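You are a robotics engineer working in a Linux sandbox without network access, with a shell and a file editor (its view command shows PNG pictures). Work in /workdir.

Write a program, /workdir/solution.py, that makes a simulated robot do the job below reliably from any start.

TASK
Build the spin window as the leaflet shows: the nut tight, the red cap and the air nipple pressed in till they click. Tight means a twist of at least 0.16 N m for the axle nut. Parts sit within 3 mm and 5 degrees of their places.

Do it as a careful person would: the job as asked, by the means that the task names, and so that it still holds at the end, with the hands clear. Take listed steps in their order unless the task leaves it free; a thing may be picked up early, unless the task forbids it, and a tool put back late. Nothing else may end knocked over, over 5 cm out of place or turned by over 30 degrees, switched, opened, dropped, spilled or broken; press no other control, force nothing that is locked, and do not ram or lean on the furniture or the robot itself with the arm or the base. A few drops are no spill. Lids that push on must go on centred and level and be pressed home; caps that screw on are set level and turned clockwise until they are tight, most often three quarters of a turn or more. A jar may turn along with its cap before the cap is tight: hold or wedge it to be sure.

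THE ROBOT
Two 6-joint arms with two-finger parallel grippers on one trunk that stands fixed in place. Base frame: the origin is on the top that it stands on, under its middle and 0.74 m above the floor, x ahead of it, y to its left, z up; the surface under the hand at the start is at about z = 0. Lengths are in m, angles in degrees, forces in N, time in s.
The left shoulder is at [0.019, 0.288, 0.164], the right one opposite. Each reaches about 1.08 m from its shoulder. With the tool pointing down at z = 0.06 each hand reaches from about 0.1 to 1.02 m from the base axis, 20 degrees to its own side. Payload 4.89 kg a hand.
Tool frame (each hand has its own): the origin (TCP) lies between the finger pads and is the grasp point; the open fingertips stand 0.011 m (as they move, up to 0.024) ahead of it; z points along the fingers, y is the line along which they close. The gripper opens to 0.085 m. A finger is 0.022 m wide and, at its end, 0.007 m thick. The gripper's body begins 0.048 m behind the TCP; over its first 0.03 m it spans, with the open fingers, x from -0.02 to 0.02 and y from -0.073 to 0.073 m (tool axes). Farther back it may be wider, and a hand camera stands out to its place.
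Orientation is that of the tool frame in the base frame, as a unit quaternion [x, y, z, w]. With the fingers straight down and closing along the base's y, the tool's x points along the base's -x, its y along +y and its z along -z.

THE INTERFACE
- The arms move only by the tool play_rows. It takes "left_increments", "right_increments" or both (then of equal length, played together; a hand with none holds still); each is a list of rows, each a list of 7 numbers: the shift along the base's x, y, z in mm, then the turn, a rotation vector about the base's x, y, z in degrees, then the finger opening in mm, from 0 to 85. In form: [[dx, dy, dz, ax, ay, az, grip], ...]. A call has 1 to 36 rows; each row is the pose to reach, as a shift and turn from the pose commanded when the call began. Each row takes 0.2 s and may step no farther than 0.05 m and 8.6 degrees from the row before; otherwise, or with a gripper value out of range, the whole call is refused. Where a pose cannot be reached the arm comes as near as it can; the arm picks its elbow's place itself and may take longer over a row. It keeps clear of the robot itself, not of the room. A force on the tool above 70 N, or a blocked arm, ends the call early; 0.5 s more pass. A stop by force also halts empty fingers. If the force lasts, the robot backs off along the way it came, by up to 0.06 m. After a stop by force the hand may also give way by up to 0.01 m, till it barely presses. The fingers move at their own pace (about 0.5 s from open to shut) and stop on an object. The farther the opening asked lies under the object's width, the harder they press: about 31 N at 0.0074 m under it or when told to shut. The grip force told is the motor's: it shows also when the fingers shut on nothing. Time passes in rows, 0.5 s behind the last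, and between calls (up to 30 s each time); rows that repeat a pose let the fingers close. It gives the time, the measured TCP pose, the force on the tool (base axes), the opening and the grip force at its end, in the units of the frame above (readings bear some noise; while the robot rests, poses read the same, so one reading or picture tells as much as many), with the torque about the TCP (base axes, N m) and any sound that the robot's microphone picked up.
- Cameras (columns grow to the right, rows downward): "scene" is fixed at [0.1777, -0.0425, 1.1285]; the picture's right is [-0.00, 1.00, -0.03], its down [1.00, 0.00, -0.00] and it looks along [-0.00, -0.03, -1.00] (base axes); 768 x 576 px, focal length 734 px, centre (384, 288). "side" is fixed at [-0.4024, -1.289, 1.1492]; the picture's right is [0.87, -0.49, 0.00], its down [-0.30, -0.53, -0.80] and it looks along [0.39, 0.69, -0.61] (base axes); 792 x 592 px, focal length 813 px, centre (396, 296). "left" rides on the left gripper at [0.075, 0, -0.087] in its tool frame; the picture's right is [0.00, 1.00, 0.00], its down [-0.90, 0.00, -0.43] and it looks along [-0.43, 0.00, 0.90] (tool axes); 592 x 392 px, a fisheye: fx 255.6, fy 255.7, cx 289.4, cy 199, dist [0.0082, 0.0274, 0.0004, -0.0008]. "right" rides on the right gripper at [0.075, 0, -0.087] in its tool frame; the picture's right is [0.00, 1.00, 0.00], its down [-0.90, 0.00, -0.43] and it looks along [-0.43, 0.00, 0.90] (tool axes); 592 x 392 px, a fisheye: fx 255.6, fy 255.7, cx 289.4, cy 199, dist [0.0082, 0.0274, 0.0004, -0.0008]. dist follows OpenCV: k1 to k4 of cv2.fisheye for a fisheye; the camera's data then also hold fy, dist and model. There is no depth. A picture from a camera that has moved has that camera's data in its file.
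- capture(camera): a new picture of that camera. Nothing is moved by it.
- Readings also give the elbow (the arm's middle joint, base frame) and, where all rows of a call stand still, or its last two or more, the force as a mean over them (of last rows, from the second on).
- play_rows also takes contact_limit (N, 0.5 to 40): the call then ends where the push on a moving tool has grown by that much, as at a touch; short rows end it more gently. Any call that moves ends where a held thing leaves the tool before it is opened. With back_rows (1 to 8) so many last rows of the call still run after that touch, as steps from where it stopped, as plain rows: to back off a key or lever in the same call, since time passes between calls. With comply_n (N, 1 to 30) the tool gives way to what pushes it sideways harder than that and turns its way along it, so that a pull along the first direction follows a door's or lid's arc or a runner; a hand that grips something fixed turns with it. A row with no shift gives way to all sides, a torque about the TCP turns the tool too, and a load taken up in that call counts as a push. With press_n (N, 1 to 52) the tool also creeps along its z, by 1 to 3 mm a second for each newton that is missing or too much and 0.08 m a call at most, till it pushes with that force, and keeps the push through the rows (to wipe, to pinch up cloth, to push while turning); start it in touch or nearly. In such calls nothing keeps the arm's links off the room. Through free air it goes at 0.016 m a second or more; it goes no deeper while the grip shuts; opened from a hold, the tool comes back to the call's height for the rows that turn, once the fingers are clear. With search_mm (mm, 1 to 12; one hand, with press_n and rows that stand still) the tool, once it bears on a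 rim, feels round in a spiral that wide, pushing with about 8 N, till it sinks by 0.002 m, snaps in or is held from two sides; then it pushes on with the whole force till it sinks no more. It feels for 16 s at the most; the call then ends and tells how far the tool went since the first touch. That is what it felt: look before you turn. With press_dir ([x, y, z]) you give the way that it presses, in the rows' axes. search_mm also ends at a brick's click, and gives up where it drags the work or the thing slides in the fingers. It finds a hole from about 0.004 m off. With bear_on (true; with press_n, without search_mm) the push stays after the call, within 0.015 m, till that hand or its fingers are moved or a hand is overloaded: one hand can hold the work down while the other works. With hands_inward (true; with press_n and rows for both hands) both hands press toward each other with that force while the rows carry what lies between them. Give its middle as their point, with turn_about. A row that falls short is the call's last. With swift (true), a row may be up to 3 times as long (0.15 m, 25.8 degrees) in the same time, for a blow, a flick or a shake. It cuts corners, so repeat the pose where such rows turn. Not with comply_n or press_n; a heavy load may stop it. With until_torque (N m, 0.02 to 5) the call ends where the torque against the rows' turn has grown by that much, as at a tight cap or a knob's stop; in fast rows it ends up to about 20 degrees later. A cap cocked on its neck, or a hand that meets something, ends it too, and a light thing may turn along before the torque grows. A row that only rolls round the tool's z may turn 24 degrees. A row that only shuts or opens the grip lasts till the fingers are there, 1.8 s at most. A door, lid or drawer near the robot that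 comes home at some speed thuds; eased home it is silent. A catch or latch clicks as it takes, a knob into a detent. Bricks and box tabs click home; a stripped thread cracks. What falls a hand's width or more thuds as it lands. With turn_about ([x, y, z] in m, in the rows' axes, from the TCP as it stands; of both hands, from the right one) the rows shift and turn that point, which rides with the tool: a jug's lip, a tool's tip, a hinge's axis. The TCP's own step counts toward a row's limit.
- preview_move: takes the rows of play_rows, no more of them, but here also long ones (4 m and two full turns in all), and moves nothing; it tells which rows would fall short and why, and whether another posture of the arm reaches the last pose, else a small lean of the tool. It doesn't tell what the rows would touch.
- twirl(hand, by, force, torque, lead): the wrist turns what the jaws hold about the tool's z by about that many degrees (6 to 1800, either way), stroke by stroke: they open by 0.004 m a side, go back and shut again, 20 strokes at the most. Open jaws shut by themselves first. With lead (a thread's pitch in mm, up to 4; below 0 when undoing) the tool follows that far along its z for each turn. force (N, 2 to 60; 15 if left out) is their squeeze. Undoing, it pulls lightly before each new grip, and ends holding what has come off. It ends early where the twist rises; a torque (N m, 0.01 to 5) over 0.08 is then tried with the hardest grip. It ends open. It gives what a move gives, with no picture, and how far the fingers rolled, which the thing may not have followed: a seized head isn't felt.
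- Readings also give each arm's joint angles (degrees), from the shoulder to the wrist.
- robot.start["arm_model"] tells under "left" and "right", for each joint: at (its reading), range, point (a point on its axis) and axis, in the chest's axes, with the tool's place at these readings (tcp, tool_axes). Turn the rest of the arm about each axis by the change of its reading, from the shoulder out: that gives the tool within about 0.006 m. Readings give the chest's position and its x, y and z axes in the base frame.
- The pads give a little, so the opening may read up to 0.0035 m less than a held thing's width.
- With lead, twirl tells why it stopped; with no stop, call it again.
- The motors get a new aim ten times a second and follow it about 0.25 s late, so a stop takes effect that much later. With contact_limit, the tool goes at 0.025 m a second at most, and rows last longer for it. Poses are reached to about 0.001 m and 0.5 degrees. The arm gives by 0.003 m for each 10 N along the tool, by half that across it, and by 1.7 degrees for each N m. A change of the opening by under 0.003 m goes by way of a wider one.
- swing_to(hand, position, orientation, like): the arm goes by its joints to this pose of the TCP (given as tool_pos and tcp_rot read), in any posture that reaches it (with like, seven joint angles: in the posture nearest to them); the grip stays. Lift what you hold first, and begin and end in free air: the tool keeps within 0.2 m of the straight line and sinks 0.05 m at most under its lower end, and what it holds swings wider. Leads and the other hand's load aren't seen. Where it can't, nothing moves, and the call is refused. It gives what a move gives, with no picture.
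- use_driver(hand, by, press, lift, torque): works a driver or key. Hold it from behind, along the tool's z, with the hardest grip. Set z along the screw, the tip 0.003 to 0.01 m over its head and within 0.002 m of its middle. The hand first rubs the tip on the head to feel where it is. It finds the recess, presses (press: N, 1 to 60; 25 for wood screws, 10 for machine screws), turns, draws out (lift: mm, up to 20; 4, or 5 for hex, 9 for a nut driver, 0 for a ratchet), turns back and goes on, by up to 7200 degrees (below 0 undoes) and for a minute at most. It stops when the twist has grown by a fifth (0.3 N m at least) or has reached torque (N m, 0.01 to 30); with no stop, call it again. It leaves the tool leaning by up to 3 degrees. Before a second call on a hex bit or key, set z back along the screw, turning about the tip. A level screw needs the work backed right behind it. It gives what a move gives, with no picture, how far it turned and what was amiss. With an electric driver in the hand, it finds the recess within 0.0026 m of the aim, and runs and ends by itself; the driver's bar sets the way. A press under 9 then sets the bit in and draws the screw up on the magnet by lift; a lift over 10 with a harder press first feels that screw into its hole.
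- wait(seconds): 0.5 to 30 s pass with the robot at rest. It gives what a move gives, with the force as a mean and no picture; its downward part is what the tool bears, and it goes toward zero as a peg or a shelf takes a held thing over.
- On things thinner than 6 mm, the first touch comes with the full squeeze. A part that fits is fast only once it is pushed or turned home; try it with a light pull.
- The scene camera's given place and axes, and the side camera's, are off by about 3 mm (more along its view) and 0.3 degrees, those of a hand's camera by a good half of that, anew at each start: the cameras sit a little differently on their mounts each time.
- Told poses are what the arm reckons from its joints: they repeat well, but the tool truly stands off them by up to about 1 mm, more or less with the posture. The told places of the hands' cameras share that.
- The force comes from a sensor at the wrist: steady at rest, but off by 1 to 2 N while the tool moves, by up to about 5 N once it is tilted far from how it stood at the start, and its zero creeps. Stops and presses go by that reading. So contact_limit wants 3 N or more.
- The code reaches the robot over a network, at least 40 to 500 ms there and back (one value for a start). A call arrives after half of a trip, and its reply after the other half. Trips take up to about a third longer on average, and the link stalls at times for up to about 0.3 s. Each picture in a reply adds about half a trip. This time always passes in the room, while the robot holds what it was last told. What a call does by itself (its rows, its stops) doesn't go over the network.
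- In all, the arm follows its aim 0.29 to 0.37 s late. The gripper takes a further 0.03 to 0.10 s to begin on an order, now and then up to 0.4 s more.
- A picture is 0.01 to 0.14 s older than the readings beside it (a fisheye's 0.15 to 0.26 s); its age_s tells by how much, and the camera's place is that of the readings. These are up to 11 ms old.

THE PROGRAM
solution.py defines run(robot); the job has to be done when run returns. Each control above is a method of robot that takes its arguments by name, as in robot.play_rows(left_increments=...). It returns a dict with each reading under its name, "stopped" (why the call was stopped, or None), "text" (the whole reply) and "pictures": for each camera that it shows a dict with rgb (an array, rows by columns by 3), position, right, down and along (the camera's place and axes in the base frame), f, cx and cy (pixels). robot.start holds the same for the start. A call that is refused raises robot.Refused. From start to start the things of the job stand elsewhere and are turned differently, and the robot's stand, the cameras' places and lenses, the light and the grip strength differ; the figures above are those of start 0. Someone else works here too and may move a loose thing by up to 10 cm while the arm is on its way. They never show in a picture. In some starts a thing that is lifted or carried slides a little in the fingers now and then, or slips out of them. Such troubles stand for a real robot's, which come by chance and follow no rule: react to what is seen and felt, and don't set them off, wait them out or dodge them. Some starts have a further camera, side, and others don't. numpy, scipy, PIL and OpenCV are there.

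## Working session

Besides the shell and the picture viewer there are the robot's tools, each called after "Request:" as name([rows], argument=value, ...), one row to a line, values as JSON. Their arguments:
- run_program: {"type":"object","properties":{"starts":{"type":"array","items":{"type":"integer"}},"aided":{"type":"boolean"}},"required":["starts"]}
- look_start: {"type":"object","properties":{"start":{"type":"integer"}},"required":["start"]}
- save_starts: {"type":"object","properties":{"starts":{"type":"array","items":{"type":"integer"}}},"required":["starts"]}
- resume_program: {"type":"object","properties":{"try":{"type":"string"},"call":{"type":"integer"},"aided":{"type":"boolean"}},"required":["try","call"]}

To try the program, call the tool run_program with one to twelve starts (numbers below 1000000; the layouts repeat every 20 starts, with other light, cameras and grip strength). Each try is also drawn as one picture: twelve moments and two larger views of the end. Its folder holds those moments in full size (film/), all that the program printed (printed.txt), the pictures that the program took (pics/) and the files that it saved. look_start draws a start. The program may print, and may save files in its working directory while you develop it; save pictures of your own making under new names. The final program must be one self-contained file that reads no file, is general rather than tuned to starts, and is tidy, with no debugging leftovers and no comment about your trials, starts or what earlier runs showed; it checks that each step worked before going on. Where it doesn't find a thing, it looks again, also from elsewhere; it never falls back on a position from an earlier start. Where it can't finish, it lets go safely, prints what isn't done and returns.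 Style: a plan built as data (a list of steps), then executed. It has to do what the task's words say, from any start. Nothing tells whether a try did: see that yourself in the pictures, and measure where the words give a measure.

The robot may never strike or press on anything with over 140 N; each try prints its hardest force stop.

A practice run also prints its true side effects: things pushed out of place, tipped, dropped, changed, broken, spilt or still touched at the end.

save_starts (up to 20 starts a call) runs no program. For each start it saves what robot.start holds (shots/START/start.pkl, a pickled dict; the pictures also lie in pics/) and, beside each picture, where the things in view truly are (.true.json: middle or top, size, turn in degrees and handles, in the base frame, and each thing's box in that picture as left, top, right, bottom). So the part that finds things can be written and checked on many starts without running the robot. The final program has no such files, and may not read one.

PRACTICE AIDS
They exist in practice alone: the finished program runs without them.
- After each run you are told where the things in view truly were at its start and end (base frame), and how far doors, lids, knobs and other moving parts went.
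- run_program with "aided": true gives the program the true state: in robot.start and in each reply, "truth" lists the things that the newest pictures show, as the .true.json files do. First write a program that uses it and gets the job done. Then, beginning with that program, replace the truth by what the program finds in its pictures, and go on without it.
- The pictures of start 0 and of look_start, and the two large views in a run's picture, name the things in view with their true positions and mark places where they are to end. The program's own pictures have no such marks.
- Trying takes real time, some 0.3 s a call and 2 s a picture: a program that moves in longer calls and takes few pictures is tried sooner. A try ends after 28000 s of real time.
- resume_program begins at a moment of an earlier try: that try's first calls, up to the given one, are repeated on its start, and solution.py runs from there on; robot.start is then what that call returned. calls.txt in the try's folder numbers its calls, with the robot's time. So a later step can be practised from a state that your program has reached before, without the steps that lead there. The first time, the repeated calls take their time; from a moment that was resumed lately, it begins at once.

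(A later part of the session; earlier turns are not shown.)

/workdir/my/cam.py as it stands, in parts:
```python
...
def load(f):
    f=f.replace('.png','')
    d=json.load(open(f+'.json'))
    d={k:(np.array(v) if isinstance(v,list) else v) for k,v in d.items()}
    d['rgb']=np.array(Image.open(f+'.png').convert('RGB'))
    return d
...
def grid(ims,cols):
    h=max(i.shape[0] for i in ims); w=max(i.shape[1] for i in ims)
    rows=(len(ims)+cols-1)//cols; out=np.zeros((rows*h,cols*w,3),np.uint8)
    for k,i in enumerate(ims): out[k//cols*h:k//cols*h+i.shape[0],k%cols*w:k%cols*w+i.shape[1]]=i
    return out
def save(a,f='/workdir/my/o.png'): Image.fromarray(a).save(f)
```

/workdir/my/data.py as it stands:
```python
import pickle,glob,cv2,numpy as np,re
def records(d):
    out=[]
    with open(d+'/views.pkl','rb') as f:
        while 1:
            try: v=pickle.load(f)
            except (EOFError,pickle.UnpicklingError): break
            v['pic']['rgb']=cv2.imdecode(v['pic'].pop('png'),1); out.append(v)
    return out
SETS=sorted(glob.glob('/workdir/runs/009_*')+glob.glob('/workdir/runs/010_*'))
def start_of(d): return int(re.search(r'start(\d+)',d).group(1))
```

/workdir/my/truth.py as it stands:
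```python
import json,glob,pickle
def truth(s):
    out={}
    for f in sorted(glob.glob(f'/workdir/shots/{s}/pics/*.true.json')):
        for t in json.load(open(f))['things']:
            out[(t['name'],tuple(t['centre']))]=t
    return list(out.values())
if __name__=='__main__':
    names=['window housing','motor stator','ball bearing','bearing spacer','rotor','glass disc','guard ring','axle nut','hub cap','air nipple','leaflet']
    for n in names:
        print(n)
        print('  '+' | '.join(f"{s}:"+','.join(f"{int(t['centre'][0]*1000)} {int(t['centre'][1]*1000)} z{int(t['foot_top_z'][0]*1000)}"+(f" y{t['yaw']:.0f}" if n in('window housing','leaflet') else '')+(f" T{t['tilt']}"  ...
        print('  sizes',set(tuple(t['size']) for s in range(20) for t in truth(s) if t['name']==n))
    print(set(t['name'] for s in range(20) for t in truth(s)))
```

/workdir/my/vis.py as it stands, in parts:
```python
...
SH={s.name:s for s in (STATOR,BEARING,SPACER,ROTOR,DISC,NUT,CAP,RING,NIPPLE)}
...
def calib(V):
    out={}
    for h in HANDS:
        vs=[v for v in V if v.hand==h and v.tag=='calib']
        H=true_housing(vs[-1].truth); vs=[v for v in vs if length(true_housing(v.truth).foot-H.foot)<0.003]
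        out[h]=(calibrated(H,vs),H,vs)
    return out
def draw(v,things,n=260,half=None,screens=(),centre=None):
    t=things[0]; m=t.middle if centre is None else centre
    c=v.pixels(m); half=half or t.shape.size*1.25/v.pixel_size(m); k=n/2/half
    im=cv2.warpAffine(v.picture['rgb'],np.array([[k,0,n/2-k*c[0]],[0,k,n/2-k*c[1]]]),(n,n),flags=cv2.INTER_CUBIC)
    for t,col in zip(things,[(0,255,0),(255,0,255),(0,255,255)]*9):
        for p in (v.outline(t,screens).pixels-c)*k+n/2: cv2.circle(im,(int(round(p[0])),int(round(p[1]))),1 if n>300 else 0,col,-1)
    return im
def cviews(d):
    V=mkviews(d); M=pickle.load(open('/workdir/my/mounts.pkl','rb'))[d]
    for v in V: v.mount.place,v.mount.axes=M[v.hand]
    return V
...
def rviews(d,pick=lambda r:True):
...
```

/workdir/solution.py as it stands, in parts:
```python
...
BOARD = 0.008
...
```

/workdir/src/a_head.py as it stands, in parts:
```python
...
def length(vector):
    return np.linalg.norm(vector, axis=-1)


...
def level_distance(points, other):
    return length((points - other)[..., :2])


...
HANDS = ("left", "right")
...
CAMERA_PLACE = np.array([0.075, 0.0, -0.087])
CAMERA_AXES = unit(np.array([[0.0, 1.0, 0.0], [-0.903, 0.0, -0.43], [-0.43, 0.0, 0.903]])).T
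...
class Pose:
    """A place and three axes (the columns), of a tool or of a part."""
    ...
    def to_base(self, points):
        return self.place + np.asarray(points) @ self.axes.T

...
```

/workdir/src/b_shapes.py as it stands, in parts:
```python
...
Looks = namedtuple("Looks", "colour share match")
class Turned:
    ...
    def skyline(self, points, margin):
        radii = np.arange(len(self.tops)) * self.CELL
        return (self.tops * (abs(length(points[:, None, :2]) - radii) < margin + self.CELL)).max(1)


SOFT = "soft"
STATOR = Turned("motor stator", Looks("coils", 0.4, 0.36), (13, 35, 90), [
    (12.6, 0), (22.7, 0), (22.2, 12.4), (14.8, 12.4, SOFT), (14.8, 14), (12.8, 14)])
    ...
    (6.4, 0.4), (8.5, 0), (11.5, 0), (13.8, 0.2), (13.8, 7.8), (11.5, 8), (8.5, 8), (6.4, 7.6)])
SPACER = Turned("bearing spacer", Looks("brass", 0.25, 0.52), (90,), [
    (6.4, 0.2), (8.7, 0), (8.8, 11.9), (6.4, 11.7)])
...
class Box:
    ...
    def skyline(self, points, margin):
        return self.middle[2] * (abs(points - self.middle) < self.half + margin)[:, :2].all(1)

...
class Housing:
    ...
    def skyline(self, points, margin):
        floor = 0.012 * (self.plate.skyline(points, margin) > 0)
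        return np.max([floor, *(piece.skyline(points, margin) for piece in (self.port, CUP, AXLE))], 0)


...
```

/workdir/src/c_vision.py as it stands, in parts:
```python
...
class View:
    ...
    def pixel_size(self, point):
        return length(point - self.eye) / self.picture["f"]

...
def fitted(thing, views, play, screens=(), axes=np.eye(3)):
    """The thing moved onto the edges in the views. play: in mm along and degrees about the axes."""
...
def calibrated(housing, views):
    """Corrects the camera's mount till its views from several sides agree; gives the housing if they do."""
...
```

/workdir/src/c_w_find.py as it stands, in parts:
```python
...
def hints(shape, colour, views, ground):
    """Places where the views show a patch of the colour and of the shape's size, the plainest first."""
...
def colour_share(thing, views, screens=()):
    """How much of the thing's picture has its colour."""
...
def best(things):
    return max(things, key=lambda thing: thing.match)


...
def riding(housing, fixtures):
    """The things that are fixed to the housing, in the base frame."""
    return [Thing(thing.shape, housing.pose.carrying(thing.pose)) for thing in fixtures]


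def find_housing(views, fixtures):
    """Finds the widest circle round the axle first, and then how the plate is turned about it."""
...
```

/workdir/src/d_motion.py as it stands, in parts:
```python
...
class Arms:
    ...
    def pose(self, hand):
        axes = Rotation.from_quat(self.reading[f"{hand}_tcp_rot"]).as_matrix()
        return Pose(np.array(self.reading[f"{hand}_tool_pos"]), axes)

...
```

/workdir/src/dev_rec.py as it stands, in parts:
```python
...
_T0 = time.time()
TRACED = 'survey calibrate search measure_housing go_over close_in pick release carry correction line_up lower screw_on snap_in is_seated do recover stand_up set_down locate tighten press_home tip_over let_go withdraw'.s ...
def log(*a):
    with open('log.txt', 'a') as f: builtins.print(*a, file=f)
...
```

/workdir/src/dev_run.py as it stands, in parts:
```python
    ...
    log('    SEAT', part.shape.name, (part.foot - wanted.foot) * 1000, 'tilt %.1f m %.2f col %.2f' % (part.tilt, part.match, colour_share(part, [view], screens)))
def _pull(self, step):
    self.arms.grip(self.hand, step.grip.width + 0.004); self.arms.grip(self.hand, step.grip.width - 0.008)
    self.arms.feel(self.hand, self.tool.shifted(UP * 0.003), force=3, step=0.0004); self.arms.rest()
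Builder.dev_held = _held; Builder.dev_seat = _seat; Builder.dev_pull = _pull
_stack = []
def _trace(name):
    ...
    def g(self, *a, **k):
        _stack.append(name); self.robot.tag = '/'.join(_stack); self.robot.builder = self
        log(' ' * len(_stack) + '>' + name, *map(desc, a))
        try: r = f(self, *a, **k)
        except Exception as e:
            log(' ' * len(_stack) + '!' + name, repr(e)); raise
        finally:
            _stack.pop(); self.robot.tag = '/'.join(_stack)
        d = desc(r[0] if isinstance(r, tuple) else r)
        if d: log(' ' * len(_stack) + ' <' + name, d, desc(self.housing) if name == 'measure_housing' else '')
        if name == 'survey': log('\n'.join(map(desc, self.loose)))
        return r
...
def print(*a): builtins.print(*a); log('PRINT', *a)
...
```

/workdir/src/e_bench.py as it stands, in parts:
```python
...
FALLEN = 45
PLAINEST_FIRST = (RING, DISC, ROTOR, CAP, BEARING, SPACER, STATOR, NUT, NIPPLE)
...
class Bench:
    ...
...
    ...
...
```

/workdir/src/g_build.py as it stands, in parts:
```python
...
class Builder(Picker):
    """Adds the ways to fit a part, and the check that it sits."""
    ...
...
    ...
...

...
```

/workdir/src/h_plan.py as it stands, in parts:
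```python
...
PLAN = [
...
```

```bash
s=s[:a]+'''def best_fit(guesses, views, play, screens):
    guesses = sorted((slid(guess, views, 0.012, screens) for guess in guesses), key=lambda thing: -thing.match)
    return best([fitted(guess, views, play, screens) for guess in guesses[:4]])


'''+s[b:]
a=s.index('def find_parts'); b=s.index('def riding')
s=s[:a]+'''def recognised(shape, place, views, tilts, grounds, screens):
    """The part as the views show it near the place, or None. Where in doubt, it is taken to stand level."""
    level = best_fit(postures(shape, place, [0], grounds), views, (3, 3, 0.1, 0.01, 0.01, 0.01), screens)
    guesses = [level, *postures(shape, place, tilts, grounds[:2])]
    askew = best_fit(guesses, views, (3, 3, 3, 5, 5, 5), screens)
    dev_seen(level, askew, views, screens)  # dev
    shown = [part for part in (level, askew) if is_shown(part, views, screens)]
    return max(shown, key=lambda part: part.match + 0.05 * (part is level), default=None)


'''+s[b:]
s=s.replace("Thing(CUP, Pose(np.zeros(3), np.eye(3)))","Thing(CUP, ORIGIN)").replace("hints(widest.shape, views, 4, widest.foot[2]):","hints(widest.shape, widest.shape.looks.colour, views, widest.foot[2])[:4]:").replace("(0, 0))[::3]","(0, 0))")
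open(p,'w').write(s)
E
python - <<'E'
p='/workdir/src/e_bench.py'; s=open(p).read()
s=s.replace('''    def skyline(self, points, margin):
        return np.max([thing.skyline(points, margin) for thing in [self.housing, *self.built, *self.loose]], 0)
''','''    @property
    def work(self):
        return [self.housing, *self.built]

    @property
    def things(self):
        return [*CAMERA_STAND, *self.work, *self.loose]
''')
a=s.index('    def look_round'); b=s.index('    def sweep')
s=s[:a]+'''    def look_round(self, place, height=TRAVEL_HEIGHT):
        """Views of a place from three sides; where the hand cannot get over it, from nearer the middle."""
        views = []
        for yaw in INWARD[self.hand] * np.array([100.0, 10.0, -70.0]):
            over = Pose.down(at_height(place + 0.02 * heading(yaw), height), yaw)
            inward = unit(at_height(MIDDLE - place, 0))
            if any(self.go(self.arms.in_free_air(self.hand, over.shifted(inward * shift))) for shift in (0, 0.05)):
                views.append(self.look())
        return views

'''+s[b:]
s=s.replace('''    def look_from(self, poses, height=TRAVEL_HEIGHT):
        return [self.look() for pose in poses if self.go(pose, height)]

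''','')
s=s.replace("        return self.look_from(poses, SWEEP_HEIGHT)","        return [self.look() for pose in poses if self.go(pose, SWEEP_HEIGHT)]")
s=s.replace("self.look_round(housing.foot, TRAVEL_HEIGHT)","self.look_round(housing.foot)")
s=s.replace("TRAVEL_HEIGHT = 0.14\n","TRAVEL_HEIGHT = 0.14\nMIDDLE = np.array([0.28, 0.0, 0.0])\nFALLEN = 45\n")
s=s.replace('''        for shape in PLAINEST_FIRST:
            self.loose += find_parts(shape, self.overview, [self.housing, *self.loose], shapes.count(shape))
''','''        for shape in sorted(shapes, key=PLAINEST_FIRST.index):
            part = self.find(shape, self.overview, steepest=FALLEN)
            self.loose += [part] if part else []
''')
a=s.index('    def search')
s=s[:a]+'''    def grounds(self, place):
        """The heights on which a part could rest at about this place, the likeliest first."""
        heights = skyline(self.work, np.r_[[place], place + box_points((-0.012, 0.012), (-0.012, 0.012), (0, 0))], 0)
        on_bench = [BOARD, PEDESTAL] if heights.min() == 0 else []
        lines = self.housing.pose.to_base([(0, 0, 0), HOUSING.port.middle])
        on_a_seat = np.arange(0.012, 0.09, 0.004) if level_distance(lines, place).min() < 0.02 else []
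        return list(dict.fromkeys(np.round([*heights, *on_bench, *on_a_seat], 3)))

    def recognise(self, shape, place, views, steepest=180):
        """The part as the views show it near the place, unless that is a thing known already."""
        views = nearest_views(views, place, 4)
        near = [thing for thing in self.things if level_distance(thing.middle, place) < thing.shape.size + 0.05]
        tilts = [tilt for tilt in shape.tilts if tilt <= steepest]
        part = views and recognised(shape, place, views, tilts, self.grounds(place), near)
        known = [thing for thing in near if thing.shape is shape]
        return part if part and all(length(part.middle - thing.middle) > 0.007 for thing in known) else None

    def find(self, shape, views, steepest=180):
        """A part of this shape that the views show, on the bench or on the work, or None."""
        places = list(hints(shape, shape.looks.colour, views, BOARD)[:7])
        for colour in (shape.looks.colour, "dark"):
            for ground in {0.012, skyline(self.work, self.housing.pose.to_base([(0.04, 0, 0)]), 0)[0]}:
                found = hints(shape, colour, views, ground)
                places += list(found[self.housing.skyline(found, 0.01) > 0][:3])
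        tried = [part.middle for part in self.loose]
        for place in places:
            if all(level_distance(place, other) > 0.012 for other in tried):
                tried.append(place)
                part = self.recognise(shape, place, views, steepest)
                if part:
                    return part
        return None

    def search(self, shape, views=()):
        """Looks for a part: in these views, then round the work, and then all over the bench."""
        tours = [lambda: views, lambda: self.look_round(self.housing.middle, SWEEP_HEIGHT)]
        tours += [partial(self.sweep, hand, yaw) for yaw in (90, 20) for hand in (self.hand, OTHER[self.hand])]
        for tour in tours:
            part = self.find(shape, tour())
            if part:
                return part
        raise Failure(f"the {shape.name} was not found")
'''
s=s.replace('''

class Bench:''','''

def skyline(things, points, margin):
    return np.max([thing.skyline(points, margin) for thing in things], 0)


class Bench:''')
open(p,'w').write(s)
p='/workdir/src/a_head.py'; s=open(p).read()
s=s.replace('''class Setback(Exception):
''','''class Failure(Exception):
    """The job cannot be finished."""


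class Setback(Failure):
''')
open(p,'w').write(s)
E
cat > src/f_pick.py <<'E'


# ---------------------------------------------------------------- picking parts up and putting them down

# How a part is held: its width there, the fingertips' height over its foot, and how far off its axis.
Grip = namedtuple("Grip", "width tip aside", defaults=[0.0])
SLACK = 0.016
SQUEEZE = 0.008
BITE = 0.005
SPOTS = [np.array([x, y, 0.0]) for x in np.arange(0.14, 0.35, 0.025) for y in np.arange(-0.25, 0.26, 0.025)]


def grasp_pose(part, grip, yaw, slant=0.0):
    """The tool round the part, turned by yaw about the part's axis and by slant about the closing line."""
    axes = tilted(part.axis) @ turn(UP * yaw) @ DOWN @ turn([0, slant, 0])
    height = grip.tip + BITE * (1 + abs(np.sin(np.radians(2 * slant))))
    pose = Pose(part.foot + height * part.axis + grip.aside * axes[:, 1], axes).backed(fingertip(grip.width) - BITE)
    lowest = pose.to_base(np.concatenate(gripper_boxes(grip.width)[:2]))[:, 2].min()
    return pose.shifted(UP * max(0.0, part.bottom + MM - lowest))


def hover_pose(part, grasp):
    """The tool drawn back from the grasp till the fingertips are well over the part."""
    lowest = grasp.to_base(np.concatenate(gripper_boxes(0.02)[:2]))[:, 2].min()
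    return grasp.backed((part.top + 0.016 - lowest) / -grasp.axes[2, 2])


def best_rest(slant):
    """The least tilt at which a part held at this slant can be put down; the camera limits the lean."""
    return next(tilt for tilt in (0, 90, -90, 180) if -35 <= wrap(slant - tilt) <= 70)


class Picker(Bench):
    """Adds picking up and putting down.

    part: the part being worked on, as it was last seen; held: that part in the tool's frame, if held.
    """
    part = held = None
    foiled = ()

    @property
    def carried(self):
        return Thing(self.held.shape, self.tool.carrying(self.held.pose))

    @property
    def slant(self):
        return np.degrees(np.arctan2(self.held.axis[0], -self.held.axis[2]))

    def crowding(self, points, views):
        """A measure of how many of the points lie in known things, or where the views show no bare bench."""
        hits = np.array([points[:, 2] < skyline(self.things, points, margin) + 0.5 * MM for margin in (0, 0.005)])
        bare = [view.shows(points) * view.calm(points)
                * (view.paint("wood", points) + view.paint("board", points) * (points[:, 2] > BOARD)) for view in views]
        doubt = (1 - np.max(bare, 0)) * np.interp(points[:, 2], [0.03, 0.08, 0.15], [1.0, 0.1, 0.0])
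        return 150 * hits[0].any() + 5 * hits.sum() + doubt.sum()

    def grasps(self, hand, grip):
        """The grasps (yaw and slant) that are in the hand's range, each with the cost of the work that it leaves."""
        part, costs = self.part, {}
        plumb = {part.tilt, -part.tilt} if part.tilt > FALLEN else {0.0}
        for slant in [wrap(angle + lean) for angle in plumb for lean in (0, -17, 17, -33, 33)]:
            for yaw in bearing(part.axis) + np.arange(0.0, 360, 15):
                grasp = grasp_pose(part, grip, yaw, slant)
                poses = (grasp, hover_pose(part, grasp)) if length(grasp.lean) < 36 else ()
                if poses and all(self.arms.in_range(hand, pose) for pose in poses):
                    costs[yaw, slant] = 3 * min(abs(slant), 33) + abs(best_rest(slant)) + 60 * abs(grasp.axes[2, 1])
        return costs

    def ranked_hands(self, grip):
        def cost(hand):
            remoteness = length(self.part.middle - self.arms.base[hand]) + 0.35 * (hand != self.hand)
            return min(self.grasps(hand, grip).values(), default=999) + 30 * remoteness

        return sorted(HANDS, key=cost)

    def ranked_grasps(self, grip, views):
        """The grasps of the working hand, the roomiest and handiest first."""
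        views = nearest_views(views + self.overview, self.part.middle, 6)
        costs = self.grasps(self.hand, grip)
        for choice in costs:
            grasp = grasp_pose(self.part, grip, *choice)
            costs[choice] += self.crowding(grasp.to_base(hand_points(grip.width + SLACK)), views)
            costs[choice] += abs(wrap(grasp.yaw - 20 * INWARD[self.hand])) / 25
            costs[choice] += sum(60 * (grasp.axes[:, 1] @ pose.axes[:, 1]) ** 2 for pose in self.foiled)
        return sorted(costs, key=costs.get)

    def update_part(self, views):
        """Notes how the part stands in the views; if it is no longer there, finds where it went."""
        seen = self.recognise(self.part.shape, self.part.middle, views)
        self.part = seen or self.search(self.part.shape, views)
        if not seen:
            raise Setback(f"the {self.part.shape.name} was found elsewhere")

    def holds(self):
        return self.arms.gap(self.hand) > self.arms.opening[self.hand] + 0.002

    def check_hold(self, grip):
        if abs(self.arms.gap(self.hand) - grip.width) > 0.004:
            raise Setback(f"the {self.part.shape.name} is not in the fingers")

    def pick(self, grip, views):
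        """Picks the part up, after a last look from just over it; tells whether the hand could get there."""
        self.arms.grip(self.hand, grip.width + SLACK)
        for choice in self.ranked_grasps(grip, views):
            grasp = grasp_pose(self.part, grip, *choice)
            way = self.way_to([hover_pose(self.part, grasp), grasp], TRAVEL_HEIGHT)
            if way:
                self.arms.move(self.hand, *way)
                before = self.part
                self.update_part([*views, self.look()])
                if length(self.part.axis - before.axis) > 0.3:
                    raise Setback(f"the {before.shape.name} looks different from near by")
                self.take(grip, grasp_pose(self.part, grip, *choice))
                return True
        return False

    def take(self, grip, grasp):
        self.arms.move(self.hand, hover_pose(self.part, grasp).backed(-0.008))
        if self.arms.feel(self.hand, grasp) and length(self.tool.place - grasp.place) > 2.5 * MM:
            self.foiled = [*self.foiled, grasp]
            raise Setback(f"the fingers met something beside the {self.part.shape.name}")
        self.arms.grip(self.hand, grip.width - SQUEEZE)
        self.held = Thing(self.part.shape, self.tool.seeing(self.part.pose))
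        self.check_hold(grip)
        way_out = UP if self.part.tilt > FALLEN else self.part.axis
        self.arms.move(self.hand, self.arms.within_reach(self.hand, self.tool.shifted(0.025 * way_out)), step=0.012)
        self.check_hold(grip)

    def measure_held(self, view):
        """Notes how the part sits in the fingers now."""
        part, (x, y, z) = self.carried, view.tool.axes.T
        firm = fitted(part, [view], (2, 0.5, 0.15, 0.2, 0.2, 0.2), axes=view.tool.axes)
        guesses = [slid(part.moved(0, tilt * y), [view], 0.008, ways=np.array([x, z])) for tilt in (0, -7, 7, -15, 15)]
        loose = fitted(best(guesses), [view], (3, 0.5, 3, 1, 5, 1), axes=view.tool.axes)
        self.dev_held(part, firm, loose, view)  # dev
        part = loose if loose.match - firm.match > 0.03 + 15 * length(loose.middle - firm.middle) else firm
        if not is_shown(part, [view], leniency=0.6):
            raise Setback(f"the {part.shape.name} is not seen in the fingers")
        self.held = Thing(part.shape, view.tool.seeing(part.pose))

    def release(self):
        """Opens the fingers a little, and draws them straight up off the part."""
        self.part, self.held = self.carried, None
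        self.arms.grip(self.hand, self.arms.gap(self.hand) + 0.008)
        clear = self.tool.raised(max(self.part.top + 0.05, 0.11))
        self.arms.move(self.hand, self.arms.within_reach(self.hand, clear), step=0.02)

    def put_down(self):
        """Sets the held part on a free spot of the bench, upright if the hand can lean that far."""
        lean = wrap(self.slant - best_rest(self.slant))
        axes = turn(UP * 90 * INWARD[self.hand]) @ DOWN @ turn([0, lean, 0])
        room = np.concatenate([circle(radius, MM, 0.01)[0] for radius in np.linspace(0, self.held.shape.size + 0.04, 7)])

        def pose_at(spot):
            return Pose(Thing.resting(self.held.shape, spot, axes @ self.held.axis, 0).foot - axes @ self.held.foot, axes)

        def cost(spot):
            points = np.r_[spot + room, pose_at(spot).to_base(hand_points(self.arms.gap(self.hand) + 0.008))]
            return self.crowding(points, self.overview) + 50 * level_distance(spot, self.tool.place)

        spots = [spot for spot in SPOTS if self.arms.in_range(self.hand, Pose.down(spot - 0.05 * UP, 0))]
        for pose in map(pose_at, sorted(spots, key=cost)):
            way = self.way_to([pose.shifted(0.025 * UP), pose], TRAVEL_HEIGHT + 0.02)
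            if way:
                self.arms.move(self.hand, *way, step=0.03)
                self.arms.feel(self.hand, pose.shifted(-0.004 * UP), step=0.003)
                return self.release()
        raise Failure(f"there is no room to put the {self.held.shape.name} down")
E
cat > src/g_build.py <<'E'


# ---------------------------------------------------------------- fitting the parts

PITCH = 0.0015
TIGHT = 0.25
STROKE = 300
ATTEMPTS = 10


class Builder(Picker):
    """Adds the ways to fit a part, and the check that it sits."""

    def seating_pose(self, step, yaw):
        """The tool's pose at which the held part is on its seat."""
        axes = turn(UP * yaw) @ DOWN
        axes = turn(swing(axes @ self.held.axis, UP)) @ axes
        return Pose(self.housing.pose.to_base(step.seat) - axes @ self.held.foot, axes)

    def over_seat(self, step, height, yaw=None):
        """The tool's pose at which the held part hangs over its seat, its foot at this height."""
        return self.seating_pose(step, self.tool.yaw if yaw is None else yaw).shifted(UP * (height - step.seat[2]))

    def off_line(self, step, part):
        """How far the part's edges are from being centred and level over the seat."""
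        aside = level_distance(part.foot, self.housing.pose.to_base(step.seat))
        return aside + length(part.axis - UP) * part.shape.radius

    def carry(self, step):
        """Carries the part to over its seat, clear of the work."""
        clear = skyline(self.work, self.housing.foot[None], 0.1)[0] + 0.014

        def cost(yaw):
            points = self.seating_pose(step, yaw).to_base(hand_points(step.grip.width + SLACK))
            hits = (points[:, 2] < skyline(self.things, points, 0.004)).sum()
            return 5 * hits + abs(wrap(yaw - 45 * INWARD[self.hand])) / 20 + abs(wrap(yaw - self.tool.yaw)) / 25

        for yaw in sorted(np.arange(-180.0, 180, 15), key=cost):
            poses = [self.over_seat(step, clear, yaw), self.seating_pose(step, yaw)]
            way = self.way_to(poses, poses[0].place[2])
            if way:
                return self.arms.move(self.hand, *way, step=0.03)
        raise Setback(f"the hand cannot reach the seat of the {step.shape.name}")

    def correction(self, step):
        """Looks at the part and the work; gives how far the part is off its line."""
        view = self.look()
        self.check_hold(step.grip)
        self.measure_held(view)
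        self.measure_housing(view, [self.carried])
        return self.off_line(step, self.carried)

    def line_up(self, step):
        """Brings the part to just over the mouth of its seat."""
        for _ in range(3):
            self.carry(step)
            if self.correction(step) > 0.006:
                continue
            self.arms.move(self.hand, self.over_seat(step, self.carried.foot[2] - 0.005))
            touched = self.arms.feel(self.hand, self.over_seat(step, step.mouth + 0.007), step=0.005)
            if not touched and self.correction(step) < 0.003:
                return self.arms.feel(self.hand, self.over_seat(step, step.mouth + 0.002))
        raise Setback(f"the {step.shape.name} could not be lined up")

    def lower(self, step):
        """Lowers the part as far as it goes by itself; feels for the way in where it catches."""
        self.line_up(step)
        self.arms.feel(self.hand, self.over_seat(step, step.stop - MM))
        for width in (2.5, 4.0):
            if not step.is_reached(self.carried) and self.holds():
                self.arms.press(self.hand, 8, search_mm=width)
            if not step.is_reached(self.carried):
                self.arms.feel(self.hand, self.tool.shifted(UP * (step.stop - MM - self.carried.foot[2])))
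        self.check_hold(step.grip)
        if not step.is_reached(self.carried):
            raise Setback(f"the {step.shape.name} did not go in")

    def is_placed(self, step, part):
        """Whether the part is in its place, but for being fastened."""
        return self.off_line(step, part) < 0.005 and step.is_reached(part)

    def place(self, step):
        """Gets the part into its place, with the hand that suits best, unless it is there already."""
        for hand in self.ranked_hands(step.grip):
            self.use(hand)
            self.arms.grip(hand, OPEN)
            views = self.look_round(self.part.middle)
            self.update_part(views)
            if self.is_placed(step, self.part) and (step.fasten or self.sits(step, self.part)):
                return None
            if self.pick(step.grip, views):
                if abs(self.slant) > 25:
                    raise Setback(f"the {step.shape.name} has to be stood up and taken anew")
                self.lower(step)
                return self.release()
        raise Setback(f"no hand can reach the {step.shape.name}")

    def go_over_seat(self, step, height):
        seat = at_height(self.housing.pose.to_base(step.seat), height)
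        yaws = [self.tool.yaw, 45 * INWARD[self.hand], 90 * INWARD[self.hand]]
        near = level_distance(self.tool.place, seat) < 0.07 and self.tool.place[2] > height - 0.03
        if near and self.arms.can_follow(self.hand, [Pose.down(seat, yaws[0])]):
            self.arms.move(self.hand, Pose.down(seat, yaws[0]))
        elif not any(self.go(Pose.down(seat, yaw)) for yaw in yaws):
            raise Setback(f"the hand cannot reach the seat of the {step.shape.name}")

    def grip_nut(self, step, height, roll, squeeze):
        """Takes the nut anew, with the tool on the axle's line and the wrist wound back."""
        arms, hand = self.arms, self.hand
        arms.grip(hand, step.grip.width + SLACK)
        self.held = None
        if self.measure_housing(self.look(), riding(self.housing, [step.fixture])) > 0.005:
            raise Setback("the housing has moved")
        nut = Thing.resting(step.shape, self.housing.foot, UP, height)
        arms.wind(hand, grasp_pose(nut, step.grip, arms.pan(hand, Pose.down(nut.foot, 0)) + roll))
        arms.grip(hand, step.grip.width - squeeze)
        self.held = Thing(step.shape, self.tool.seeing(nut.pose))
        self.check_hold(step.grip)

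    def tighten(self):
        """Turns on in small steps; tells whether the twist has reached what counts as tight."""
        for _ in range(12):
            self.arms.play(self.hand, [self.arms.row(self.hand, vector=-angle * UP) for angle in (1.5, 3, 3)])
            if self.arms.twist(self.hand) > TIGHT:
                return True
        return False

    def screw_tight(self, step):
        """Runs the nut down stroke by stroke till it bears, and tightens it."""
        self.go_over_seat(step, TRAVEL_HEIGHT)
        height = step.stop
        for _ in range(14):
            self.grip_nut(step, height, STROKE / 2, 0.005)
            height = max(step.seat[2], height - PITCH * STROKE / 360)
            if self.arms.screw(self.hand, STROKE, 0.12):
                self.grip_nut(step, height, 0, 0.012)
                if self.tighten():
                    return self.release()
        raise Setback("the nut did not get tight")

    def press_home(self, step):
        """Presses on the part with shut fingers, harder each time, till it is heard to click in."""
        if self.arms.heard_snap():
            return
        top = step.seat[2] + step.shape.height + fingertip(0)
        self.go_over_seat(step, top + 0.025)
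        self.arms.grip(self.hand, 0)
        self.arms.feel(self.hand, Pose(at_height(self.tool.place, top - MM), self.tool.axes), step=0.003)
        for force in (7, 10, 14, 19, 25):
            if not self.arms.heard_snap():
                self.arms.press(self.hand, force)
        self.arms.move(self.hand, self.tool.raised(top + 0.03), step=0.015)
        if not self.arms.heard_snap():
            raise Setback(f"the {step.shape.name} did not click in")

    def sits(self, step, part):
        return length(part.foot - self.housing.pose.to_base(step.seat)) < 0.0025 and part.tilt < 5

    def check_seat(self, step):
        """Looks whether the part sits on its seat."""
        self.go_over_seat(step, max(self.tool.place[2], 0.11))
        self.arms.grip(self.hand, OPEN)
        view = self.look()
        self.measure_housing(view, riding(self.housing, [step.fixture]))
        wanted = riding(self.housing, [step.fixture])[0]
        part = fitted(wanted, [view], (0.3, 0.3, 3, 3, 3, 0.1), self.work)
        self.dev_seat(wanted, part, view, self.work)  # dev
        if not (is_shown(part, [view], self.work, 0.7) and self.sits(step, part)):
            raise Setback(f"the {step.shape.name} is not seen on its seat")

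    def let_go(self, step):
        """Frees the hand without dropping anything."""
        if self.held and self.holds() and not self.is_placed(step, self.carried):
            self.put_down()
        elif self.held:
            self.release()

    def do(self, step):
        """Carries out a step of the plan; after a setback it looks how things stand and goes on from there."""
        self.part = next((part for part in self.loose if part.shape is step.shape), None) or self.search(step.shape)
        self.loose = [part for part in self.loose if part is not self.part]
        self.arms.sounds, self.foiled = [], []
        for _ in range(ATTEMPTS):
            try:
                self.let_go(step)
                self.place(step)
                if step.fasten:
                    step.fasten(self, step)
                self.check_seat(step)
                return self.fixtures.append(step.fixture)
            except Setback as setback:
                print(f"Trying again, as {setback}.")
        raise Failure(f"the {step.shape.name} could not be fitted")

    def withdraw(self, step):
        """Lets go of what the hand may still hold, and lifts it clear."""
        self.let_go(step)
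        self.arms.move(self.hand, self.arms.within_reach(self.hand, self.tool.raised(TRAVEL_HEIGHT)))
        self.arms.grip(self.hand, OPEN)
        self.go(self.arms.circling(self.hand, 0), SWEEP_HEIGHT)
E
cat > src/h_plan.py <<'E'


# ---------------------------------------------------------------- the plan

@dataclass
class Step:
    """One part and how it is fitted. Places and heights are those of its foot, in the housing's frame.

    seat: where it ends; mouth: where its fit begins; stop: how far down the fingers take it;
    fasten: what gets it home from there, if its weight does not.
    """
    shape: Turned
    grip: Grip
    seat: tuple
    mouth: float
    stop: float
    fasten: Callable = None

    @property
    def fixture(self):
        return Thing(self.shape, ORIGIN.shifted(self.seat))

    def is_reached(self, part):
        return part.foot[2] < self.stop + 0.0025


PLAN = [
    Step(STATOR, Grip(0.045, 0.005), seat=(0, 0, 0.012), mouth=0.028, stop=0.012),
    Step(BEARING, Grip(0.028, 0.001), seat=(0, 0, 0.028), mouth=0.056, stop=0.028),
    Step(SPACER, Grip(0.018, 0.002), seat=(0, 0, 0.036), mouth=0.056, stop=0.036),
    Step(BEARING, Grip(0.028, 0.001), seat=(0, 0, 0.048), mouth=0.056, stop=0.048),
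    Step(ROTOR, Grip(0.042, 0.028), seat=(0, 0, 0.013), mouth=0.039, stop=0.013),
    Step(DISC, Grip(0.044, 0.0075), seat=(0, 0, 0.0587), mouth=0.068, stop=0.0587),
    Step(NUT, Grip(0.0295, 0.021), seat=(0, 0, 0.056), mouth=0.072, stop=0.064, fasten=Builder.screw_tight),
    Step(CAP, Grip(0.036, 0.003), seat=(0, 0, 0.077), mouth=0.088, stop=0.078, fasten=Builder.press_home),
    Step(RING, Grip(0.0128, 0.016, aside=0.0606), seat=(0, 0, 0.042), mouth=0.056, stop=0.0515),
    Step(NIPPLE, Grip(0.0145, 0.017), seat=(0.094, 0, 0.020), mouth=0.034, stop=0.025, fasten=Builder.press_home),
]


def run(robot):
    builder, steps = Builder(robot), list(PLAN)
    try:
        builder.survey([step.shape for step in steps])
        while steps:
            builder.do(steps[0])
            steps.pop(0)
    except Failure as failure:
        print(f"Stopping, as {failure}.")
    try:
        builder.withdraw(steps[0] if steps else PLAN[-1])
    except Failure as failure:
        print(f"The hand may not be clear, as {failure}.")
    print("Not done: " + ", ".join(step.shape.name for step in steps) if steps else "The spin window is built.")
E
for s in 40 46; do awk '/>do hub cap/,/>do guard/' runs/012_start$s/log.txt | grep -e play -e HELD | tail -9 | sed -e "s/{'contact_limit': 4.0}/CL/" | cut -c1-170; done
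```

```text
  #374 t=485.1 play l 1x[-0.5, 0.3, -2.0, -0.0, 0.3, 0.0, 28.0] CL -> [290.9, -27.6, 121.1] F [-0.3, 0.5, 0.5] Tz 0.0 g 35.5 23.8
    HELD hub cap was [ 0.21  0.11 26.05] [-0.06  0.21] m 0.00 firm [ 0.17  0.18 26.03] [-0.04  0.23] m 0.67 loose [ 0.18  0.15 25.97] [0.06 0.36] m 0.68 col 0.95
  #377 t=487.7 play l 3x[0.5, -1.0, -5.1, 0.0, -0.4, -0.0, 28.0] CL -> [291.3, -28.5, 115.4] F [-0.6, 0.1, 0.4] Tz 0.0 g 35.5 23.4
  #378 t=488.9 play l 3x[0.1, 0.0, -7.4, 0.0, 0.1, 0.0, 28.0] CL -> [291.3, -28.4, 108.9] F [-0.3, 0.2, 0.3] Tz 0.0 g 35.5 23.7
  #379 t=490.3 play l 3x[0.0, 0.0, -6.9, -0.0, 0.0, -0.0, 28.0] CL -> [291.6, -28.8, 104.2] F [-0.3, 0.1, 1.1] Tz 0.0 g 35.5 23.8 stopped in row 3 (left hand): touch
  #380 t=492.5 play l 8x[0.0, 0.0, 0.0, 0.0, 0.0, 0.0, 28.0] {'press_n': 12} -> [291.3, -28.6, 103.0] F [-3.2, 3.1, 13.5] Tz 0.02 g 35.5 23.2 heard: snap
  #381 t=494.2 play l 2x[0.0, 0.0, 0.0, 0.0, 0.0, 0.0, 43.5]  -> [291.3, -28.5, 103.0] F [-0.4, -0.2, 0.6] Tz -0.01 g 44.0 0.0
  #382 t=495.7 play l 4x[0.0, 0.0, 42.0, -0.0, 0.0, -0.0, 43.5]  -> [291.3, -28.9, 140.7] F [-0.7, -0.2, -0.1] Tz -0.03 g 44.0 0.1
  #383 t=496.6 play l 1x[0.2, 0.7, 0.0, -0.1, 0.4, -0.0, 43.5]  -> [292.2, -27.7, 140.6] F [-1.0, -0.2, 0.5] Tz -0.01 g 44.0 0.0
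  #393 t=595.2 play l 1x[0.2, 0.1, -1.6, -0.3, -0.1, 0.0, 28.0] CL -> [338.3, 81.2, 121.3] F [-0.2, 0.4, 0.1] Tz 0.01 g 35.6 22.7
    HELD hub cap was [ 0.21  0.03 26.71] [-0.1  -0.11] m 0.00 firm [ 0.2   0.07 26.72] [-0.1  -0.11] m 0.65 loose [-0.04  0.09 27.  ] [ 0.17 -0.12] m 0.66 col 0.93
  #396 t=598.5 play l 3x[-1.1, -0.1, -4.7, 0.3, 0.1, -0.0, 28.0] CL -> [336.4, 80.9, 116.9] F [0.0, 0.5, 0.1] Tz 0.0 g 35.6 22.3
  #397 t=600.2 play l 4x[0.7, 0.2, -8.2, 0.3, 0.1, -0.0, 28.0] CL -> [337.5, 80.8, 107.9] F [-0.4, -0.2, 0.3] Tz 0.01 g 35.1 22.8
  #398 t=602.0 play l 3x[0.0, 0.0, -5.2, -0.0, -0.0, 0.0, 28.0] CL -> [337.3, 80.8, 104.9] F [0.3, 0.0, 0.6] Tz 0.01 g 35.6 22.8 stopped in row 3 (left hand): touch
  #399 t=604.5 play l 8x[0.0, 0.0, 0.0, 0.0, 0.0, 0.0, 28.0] {'press_n': 12} -> [337.4, 80.9, 103.6] F [-2.1, 2.6, 11.3] Tz -0.02 g 35.1 22.9 heard: snap
  #400 t=606.4 play l 2x[0.0, 0.0, 0.0, 0.0, 0.0, 0.0, 43.1]  -> [337.4, 81.0, 103.6] F [0.1, 0.2, 0.0] Tz 0.02 g 43.5 0.0
  #401 t=608.1 play l 4x[0.0, 0.0, 41.3, 0.0, -0.0, 0.0, 43.1]  -> [337.2, 80.9, 140.2] F [0.1, 0.4, -0.5] Tz 0.0 g 43.5 0.1
  #402 t=609.3 play l 1x[-0.2, 0.3, 0.0, 0.1, -0.0, 0.0, 43.1]  -> [337.2, 80.8, 140.3] F [-0.1, 0.2, -0.7] Tz -0.02 g 43.5 0.1
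```

```bash
cd /workdir; sed -i 's/mouth=0.088, stop=0.078/mouth=0.088, stop=0.0775/' src/h_plan.py
python - <<'E'
p='/workdir/src/dev_rec.py'; s=open(p).read()
import re
s=re.sub(r"TRACED = .*","TRACED = 'survey calibrate search find measure_housing look_round update_part pick take release carry correction line_up lower place check_seat do put_down tighten withdraw go_over_seat'.split()",s)
open(p,'w').write(s)
p='/workdir/src/dev_run.py'; s=open(p).read()
a=s.index('def _pull'); b=s.index('_stack = []')
s=s[:a]+'''def dev_seen(level, askew, views, screens):
    log('      SEEN', len(views), desc(level), 'c %.2f |' % colour_share(level, views, screens), desc(askew).partition('foot')[2], 'c %.2f' % colour_share(askew, views, screens))
Builder.dev_held = _held; Builder.dev_seat = _seat
'''+s[b:]
s=s.replace("        if name == 'survey'","        if name == 'update_part': log(' ' * len(_stack) + ' <update_part', desc(self.part))\n        if name == 'survey'")
open(p,'w').write(s)
p='/workdir/my/vis.py'; s=open(p).read()
s+='''
def desc(t): return t and f'{t.shape.name[-6:]} mid {(t.middle*1000).round(1)} tilt {t.tilt:.0f} m {t.match:.2f}'
SEEN=[]
def dev_seen(level,askew,views,screens): SEEN.append((level,askew,colour_share(level,views,screens),colour_share(askew,views,screens)))
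def bench(v):
    B=Builder.__new__(Builder); B.housing,B.fixtures,B.loose=v.housing,list(v.fixtures),list(v.loose); B.hand=v.hand; return B
'''
open(p,'w').write(s)
E
cat > my/t15.py <<'E'
from vis import *
from multiprocessing import Pool
def f(d):
    out=[]
    V=rviews(d,lambda r:r['tag']=='survey' or r['tag'].endswith('is_seated') or r['tag'].endswith('close_in') or 'calibrate' in r['tag'])
    O=[v for v in V if v.tag=='survey']; C=[v for v in V if v.tag.startswith('do')]
    if not C: return [d+' none']
    B=bench(C[0]); B.loose=[]
    for h in HANDS:
        vs=[v for v in V if 'calibrate' in v.tag and v.hand==h]; m=Pose(CAMERA_PLACE,CAMERA_AXES)
        for v in vs+[v for v in O if v.hand==h]: v.mount=m
        calibrated(B.housing,vs)
    T={(t['name'],tuple(t['centre'])):t for v in O for t in v.truth}; t0=time.time()
    for shape in sorted([s.shape for s in PLAN],key=PLAINEST_FIRST.index):
        p=B.find(shape,O,FALLEN)
        if p is None: out.append(f'{d[-2:]} MISSING {shape.name}'); continue
        B.loose.append(p); t=min((t for t in T.values() if t['name']==shape.name),key=lambda t:length(t['centre']-p.middle)); e=length(t['centre']-p.middle)
        if e>0.004 or abs(t['tilt']-p.tilt)>5: out.append(f'{d[-2:]} {desc(p)} err {e*1000:.0f} true tilt {t["tilt"]}')
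    out.append(f'time {time.time()-t0:.0f}')
    for v in V:
        if v.tag.endswith('is_seated'):
            k=len(v.fixtures)
            for j in (k,k+1):
                if j>9: continue
                B=bench(v); B.fixtures=[s.fixture for s in PLAN[:j]]; w=riding(B.housing,[PLAN[j].fixture])[0]
                p=fitted(w,[v],(0.3,0.3,3,3,3,0.1),B.work); L=p.shape.looks
                out.append((j,j==k,p.match/L.match,colour_share(p,[v],B.work)/L.share,B.sits(PLAN[j],p)))
    return out
with Pool(8) as p: R=sum(p.map(f,sorted(glob.glob('/workdir/runs/01[12]_*'))),[])
print(*[r for r in R if isinstance(r,str)],sep='; ')
for j in range(10):
    for pos in (True,False):
        A=np.array([r[2:] for r in R if not isinstance(r,str) and r[:2]==(j,pos)])
        if len(A): print(PLAN[j].shape.name,pos,A.min(0),A.max(0),'pass',((A[:,0]>.7)&(A[:,1]>.7)&(A[:,2]>0)).sum(),len(A))
E
python my/t15.py
```

```text
41 d ring mid [ 363.2 -562.2   20. ] tilt 0 m 0.78 err 1 true tilt 6; time 112; time 112; time 115; time 121; time 117; time 112; time 120; time 111; time 71; time 74; time 67; time 68; /workdir/runs/012_start52 none; time 70
motor stator True [1.79 2.05 1.  ] [2.04 2.35 1.  ] pass 13 13
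ball bearing True [1.27 2.11 1.  ] [1.52 2.71 1.  ] pass 13 13
ball bearing False [0.68 0.   1.  ] [0.9  0.02 1.  ] pass 0 13
bearing spacer True [0.86 1.62 1.  ] [1.08 2.34 1.  ] pass 10 10
bearing spacer False [0.44 0.   1.  ] [0.73 0.   1.  ] pass 0 13
ball bearing True [1.18 1.9  1.  ] [1.57 2.33 1.  ] pass 10 10
ball bearing False [0.18 0.33 0.  ] [0.52 0.97 1.  ] pass 0 10
rotor True [1.6  2.13 1.  ] [1.76 4.01 1.  ] pass 9 9
rotor False [0.47 0.   0.  ] [0.62 0.   1.  ] pass 0 10
glass disc True [1.41 4.83 1.  ] [1.57 5.81 1.  ] pass 8 8
glass disc False [0.62 0.   1.  ] [0.85 4.31 1.  ] pass 1 9
axle nut True [0.41 2.45 1.  ] [1.51 2.45 1.  ] pass 7 8
axle nut False [0.59 1.44 0.  ] [0.85 1.57 1.  ] pass 0 8
hub cap True [1.45 1.59 1.  ] [1.57 1.72 1.  ] pass 8 8
hub cap False [0.59 0.   0.  ] [0.95 0.   0.  ] pass 0 8
guard ring True [1.43 1.96 1.  ] [1.54 2.09 1.  ] pass 6 6
guard ring False [0.8  0.08 0.  ] [0.9  0.21 0.  ] pass 0 8
air nipple True [2.17 1.95 1.  ] [2.42 2.68 1.  ] pass 6 6
air nipple False [-0.32  0.    1.  ] [0.32 0.   1.  ] pass 0 6
```

```bash
cd /workdir; nproc; cat > my/t14.py <<'E'
from vis import *
ims=[]
for d,j in (('012_start40',2),('012_start46',2),('012_start58',2),('011_start41',6)):
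    v=rviews(d,lambda r:r['tag'].endswith('is_seated') and len(r['state']['fixtures'])==j)[0]
    B=bench(v); w=riding(B.housing,[PLAN[j].fixture])[0]
    ims+=[draw(v,[w],n=320,screens=B.work,half=0.025/v.pixel_size(w.middle))]
save(grid(ims,4))
E
python my/t14.py
```

```text
2
```

View /workdir/my/o.png

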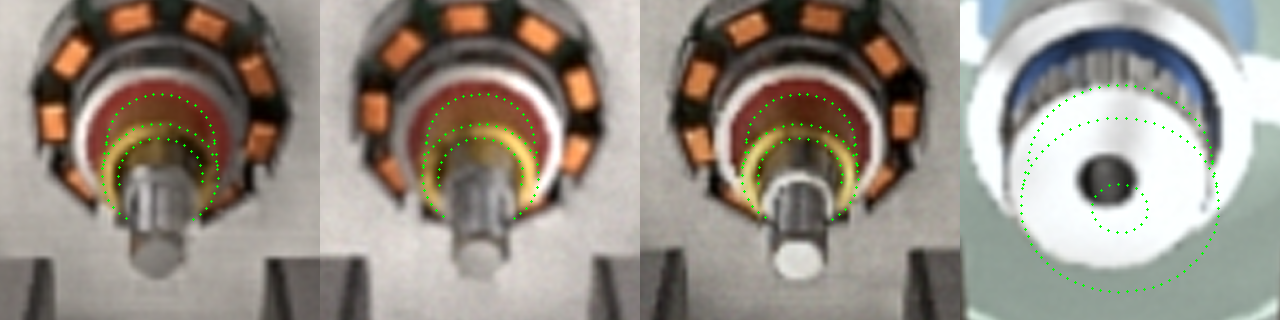

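```bash
cd /workdir; python - <<'E'
p='/workdir/src/e_bench.py'; s=open(p).read()
a=s.index('    def find('); b=s.index('    def search')
s=s[:a]+'''    def find(self, shape, views, steepest=180):
        """A part of this shape that the views show, or None. On the white housing any dark patch is tried."""
        deck = skyline(self.work, self.housing.pose.to_base([(0.04, 0, 0)]), 0)[0]
        own = shape.looks.colour
        for colour, ground in dict.fromkeys([(own, BOARD), (own, deck), ("dark", FLOOR), ("dark", deck)]):
            places = [place for place in hints(shape, colour, views, ground)
                      if all(level_distance(place, part.middle) > part.shape.radius for part in self.loose)
                      and (ground == BOARD or self.housing.skyline(place[None], 0.01)[0])]
            parts = list(filter(None, (self.recognise(shape, place, views, steepest) for place in places[:6])))
            if parts:
                return best(parts)
        return None

'''+s[b:]
open(p,'w').write(s)
p='/workdir/src/b_shapes.py'; s=open(p).read()
s=s.replace('Looks("brass", 0.25, 0.52)','Looks("brass", 0.25, 0.42)').replace("floor = 0.012 * (","floor = FLOOR * (").replace('SOFT = "soft"\n','FLOOR = 0.012\nSOFT = "soft"\n')
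open(p,'w').write(s)
E
cat > my/t15.py <<'E'
from vis import *
from multiprocessing import Pool
def f(d):
    out=[]
    if '/01' in d and '/010' not in d:
        V=rviews(d,lambda r:r['tag']=='survey' or 'calibrate' in r['tag'])
        O=[v for v in V if v.tag=='survey']; H=V[-1].housing
        for h in HANDS:
            vs=[v for v in V if 'calibrate' in v.tag and v.hand==h]; m=Pose(CAMERA_PLACE,CAMERA_AXES)
            for v in vs+[v for v in O if v.hand==h]: v.mount=m
            H=calibrated(H,vs) or H
    else:
        O=[v for v in cviews(d) if v.tag=='survey']; H=find_housing(O,[])
    B=Builder.__new__(Builder); B.housing=H; B.fixtures=[]; B.loose=[]
    T={(t['name'],tuple(t['centre'])):t for v in O for t in v.truth}; t0=time.process_time()
    rec=B.recognise; stats=[]
    def r2(shape,*a):
        p=rec(shape,*a)
        if p:
            e=min(length(t['centre']-p.middle) for t in T.values() if t['name']==shape.name); stats.append((shape.name,e<0.008,round(p.match,2),d[-2:],(p.middle*1000).round()))
        return p
    B.recognise=r2
    for shape in sorted([s.shape for s in PLAN],key=PLAINEST_FIRST.index):
        p=B.find(shape,O,FALLEN)
        if p is None: out.append(f'{d[-2:]} MISSING {shape.name}'); continue
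        B.loose.append(p); t=min((t for t in T.values() if t['name']==shape.name),key=lambda t:length(t['centre']-p.middle)); e=length(t['centre']-p.middle)
        if e>0.005 or abs(t['tilt']-p.tilt)>7: out.append(f'{d[-2:]} {desc(p)} err {e*1000:.0f} true tilt {t["tilt"]}')
    return out+[f'{time.process_time()-t0:.0f}']+stats
D=sorted(glob.glob('/workdir/runs/01[12]_*'))+sorted(pickle.load(open('/workdir/my/mounts.pkl','rb')))
with Pool(2) as p: R=sum(p.map(f,D),[])
print(*[r for r in R if isinstance(r,str)],sep='; ')
R=[r for r in R if not isinstance(r,str)]
for n in SH:
    if any(r[0]==n for r in R): print(n,'true min',sorted(r[2] for r in R if r[0]==n and r[1])[:3],'false',[r[2:] for r in R if r[0]==n and not r[1]][:8])
E
timeout 570 python my/t15.py | sed 's/np.float[0-9]*//g; s/array//g'
```

```text
(no output)
```

```bash
cd /workdir; sed -i 's/^with Pool(2).*/if len(sys.argv)>1:\n    import cProfile; cProfile.run("print([r for r in f(D[3]) if isinstance(r,str)])",sort="tottime"); sys.exit()\n&/' my/t15.py; python my/t15.py p | head -24 | cut -c1-150
```

```text
['49']
         15247950 function calls (15169332 primitive calls) in 49.487 seconds

   Ordered by: internal time

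   ncalls  tottime  percall  cumtime  percall filename:lineno(function)
    26016   10.387    0.000   10.387    0.000 {built-in method numpy._core._multiarray_umath.c_einsum}
    19303    6.651    0.000   17.504    0.001 b_shapes.py:47(hides)
   415638    6.297    0.000    6.297    0.000 {method 'reduce' of 'numpy.ufunc' objects}
   351348    4.450    0.000   10.031    0.000 _linalg.py:2623(norm)
    30165    1.971    0.000    2.021    0.000 _methods.py:98(_clip)
    32241    1.566    0.000    1.566    0.000 {remap}
    40676    1.236    0.000    3.331    0.000 c_vision.py:56(pixels)
      240    1.051    0.004    1.051    0.004 {filter2D}
   230204    1.050    0.000    1.220    0.000 shape_base.py:380(stack)
     8242    0.968    0.000   12.876    0.002 c_vision.py:139(agreement)
   208081    0.917    0.000    2.407    0.000 a_head.py:34(heading)
    12894    0.908    0.000   21.220    0.002 b_shapes.py:57(outline)
    53850    0.717    0.000    2.284    0.000 numeric.py:1556(cross)
    80710    0.704    0.000    2.625    0.000 b_shapes.py:4(circle)
    12996    0.565    0.000   29.703    0.002 c_vision.py:127(outline)
   324800    0.560    0.000    0.880    0.000 numeric.py:1420(normalize_axis_tuple)
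    78854    0.525    0.000    0.533    0.000 a_head.py:133(to_own)
     4754    0.503    0.000    1.046    0.000 c_vision.py:145(edge_offsets)Traceback (most recent call last):
  File "/workdir/my/t15.py", line 31, in <module>
    import cProfile; cProfile.run("print([r for r in f(D[3]) if isinstance(r,str)])",sort="tottime"); sys.exit()
                     ~~~~~~~~~~~~^^^^^^^^^^^^^^^^^^^^^^^^^^^^^^^^^^^^^^^^^^^^^^^^^^^^^^^^^^^^^^^^^^^
    return _pyprofile._Utils(Profile).run(statement, filename, sort)
           ~~~~~~~~~~~~~~~~~~~~~~~~~~~~~~^^^^^^^^^^^^^^^^^^^^^^^^^^^
    self._show(prof, filename, sort)
    ~~~~~~~~~~^^^^^^^^^^^^^^^^^^^^^^
    prof.print_stats(sort)
    ~~~~~~~~~~~~~~~~^^^^^^
    pstats.Stats(self).strip_dirs().sort_stats(*sort).print_stats()
    ~~~~~~~~~~~~~~~~~~~~~~~~~~~~~~~~~~~~~~~~~~~~~~~~~~~~~~~~~~~~~^^
    self.print_line(func)
    ~~~~~~~~~~~~~~~^^^^^^
    print(func_std_string(func), file=self.stream)
    ~~~~~^^^^^^^^^^^^^^^^^^^^^^^^^^^^^^^^^^^^^^^^^
BrokenPipeError: [Errno 32] Broken pipe
```

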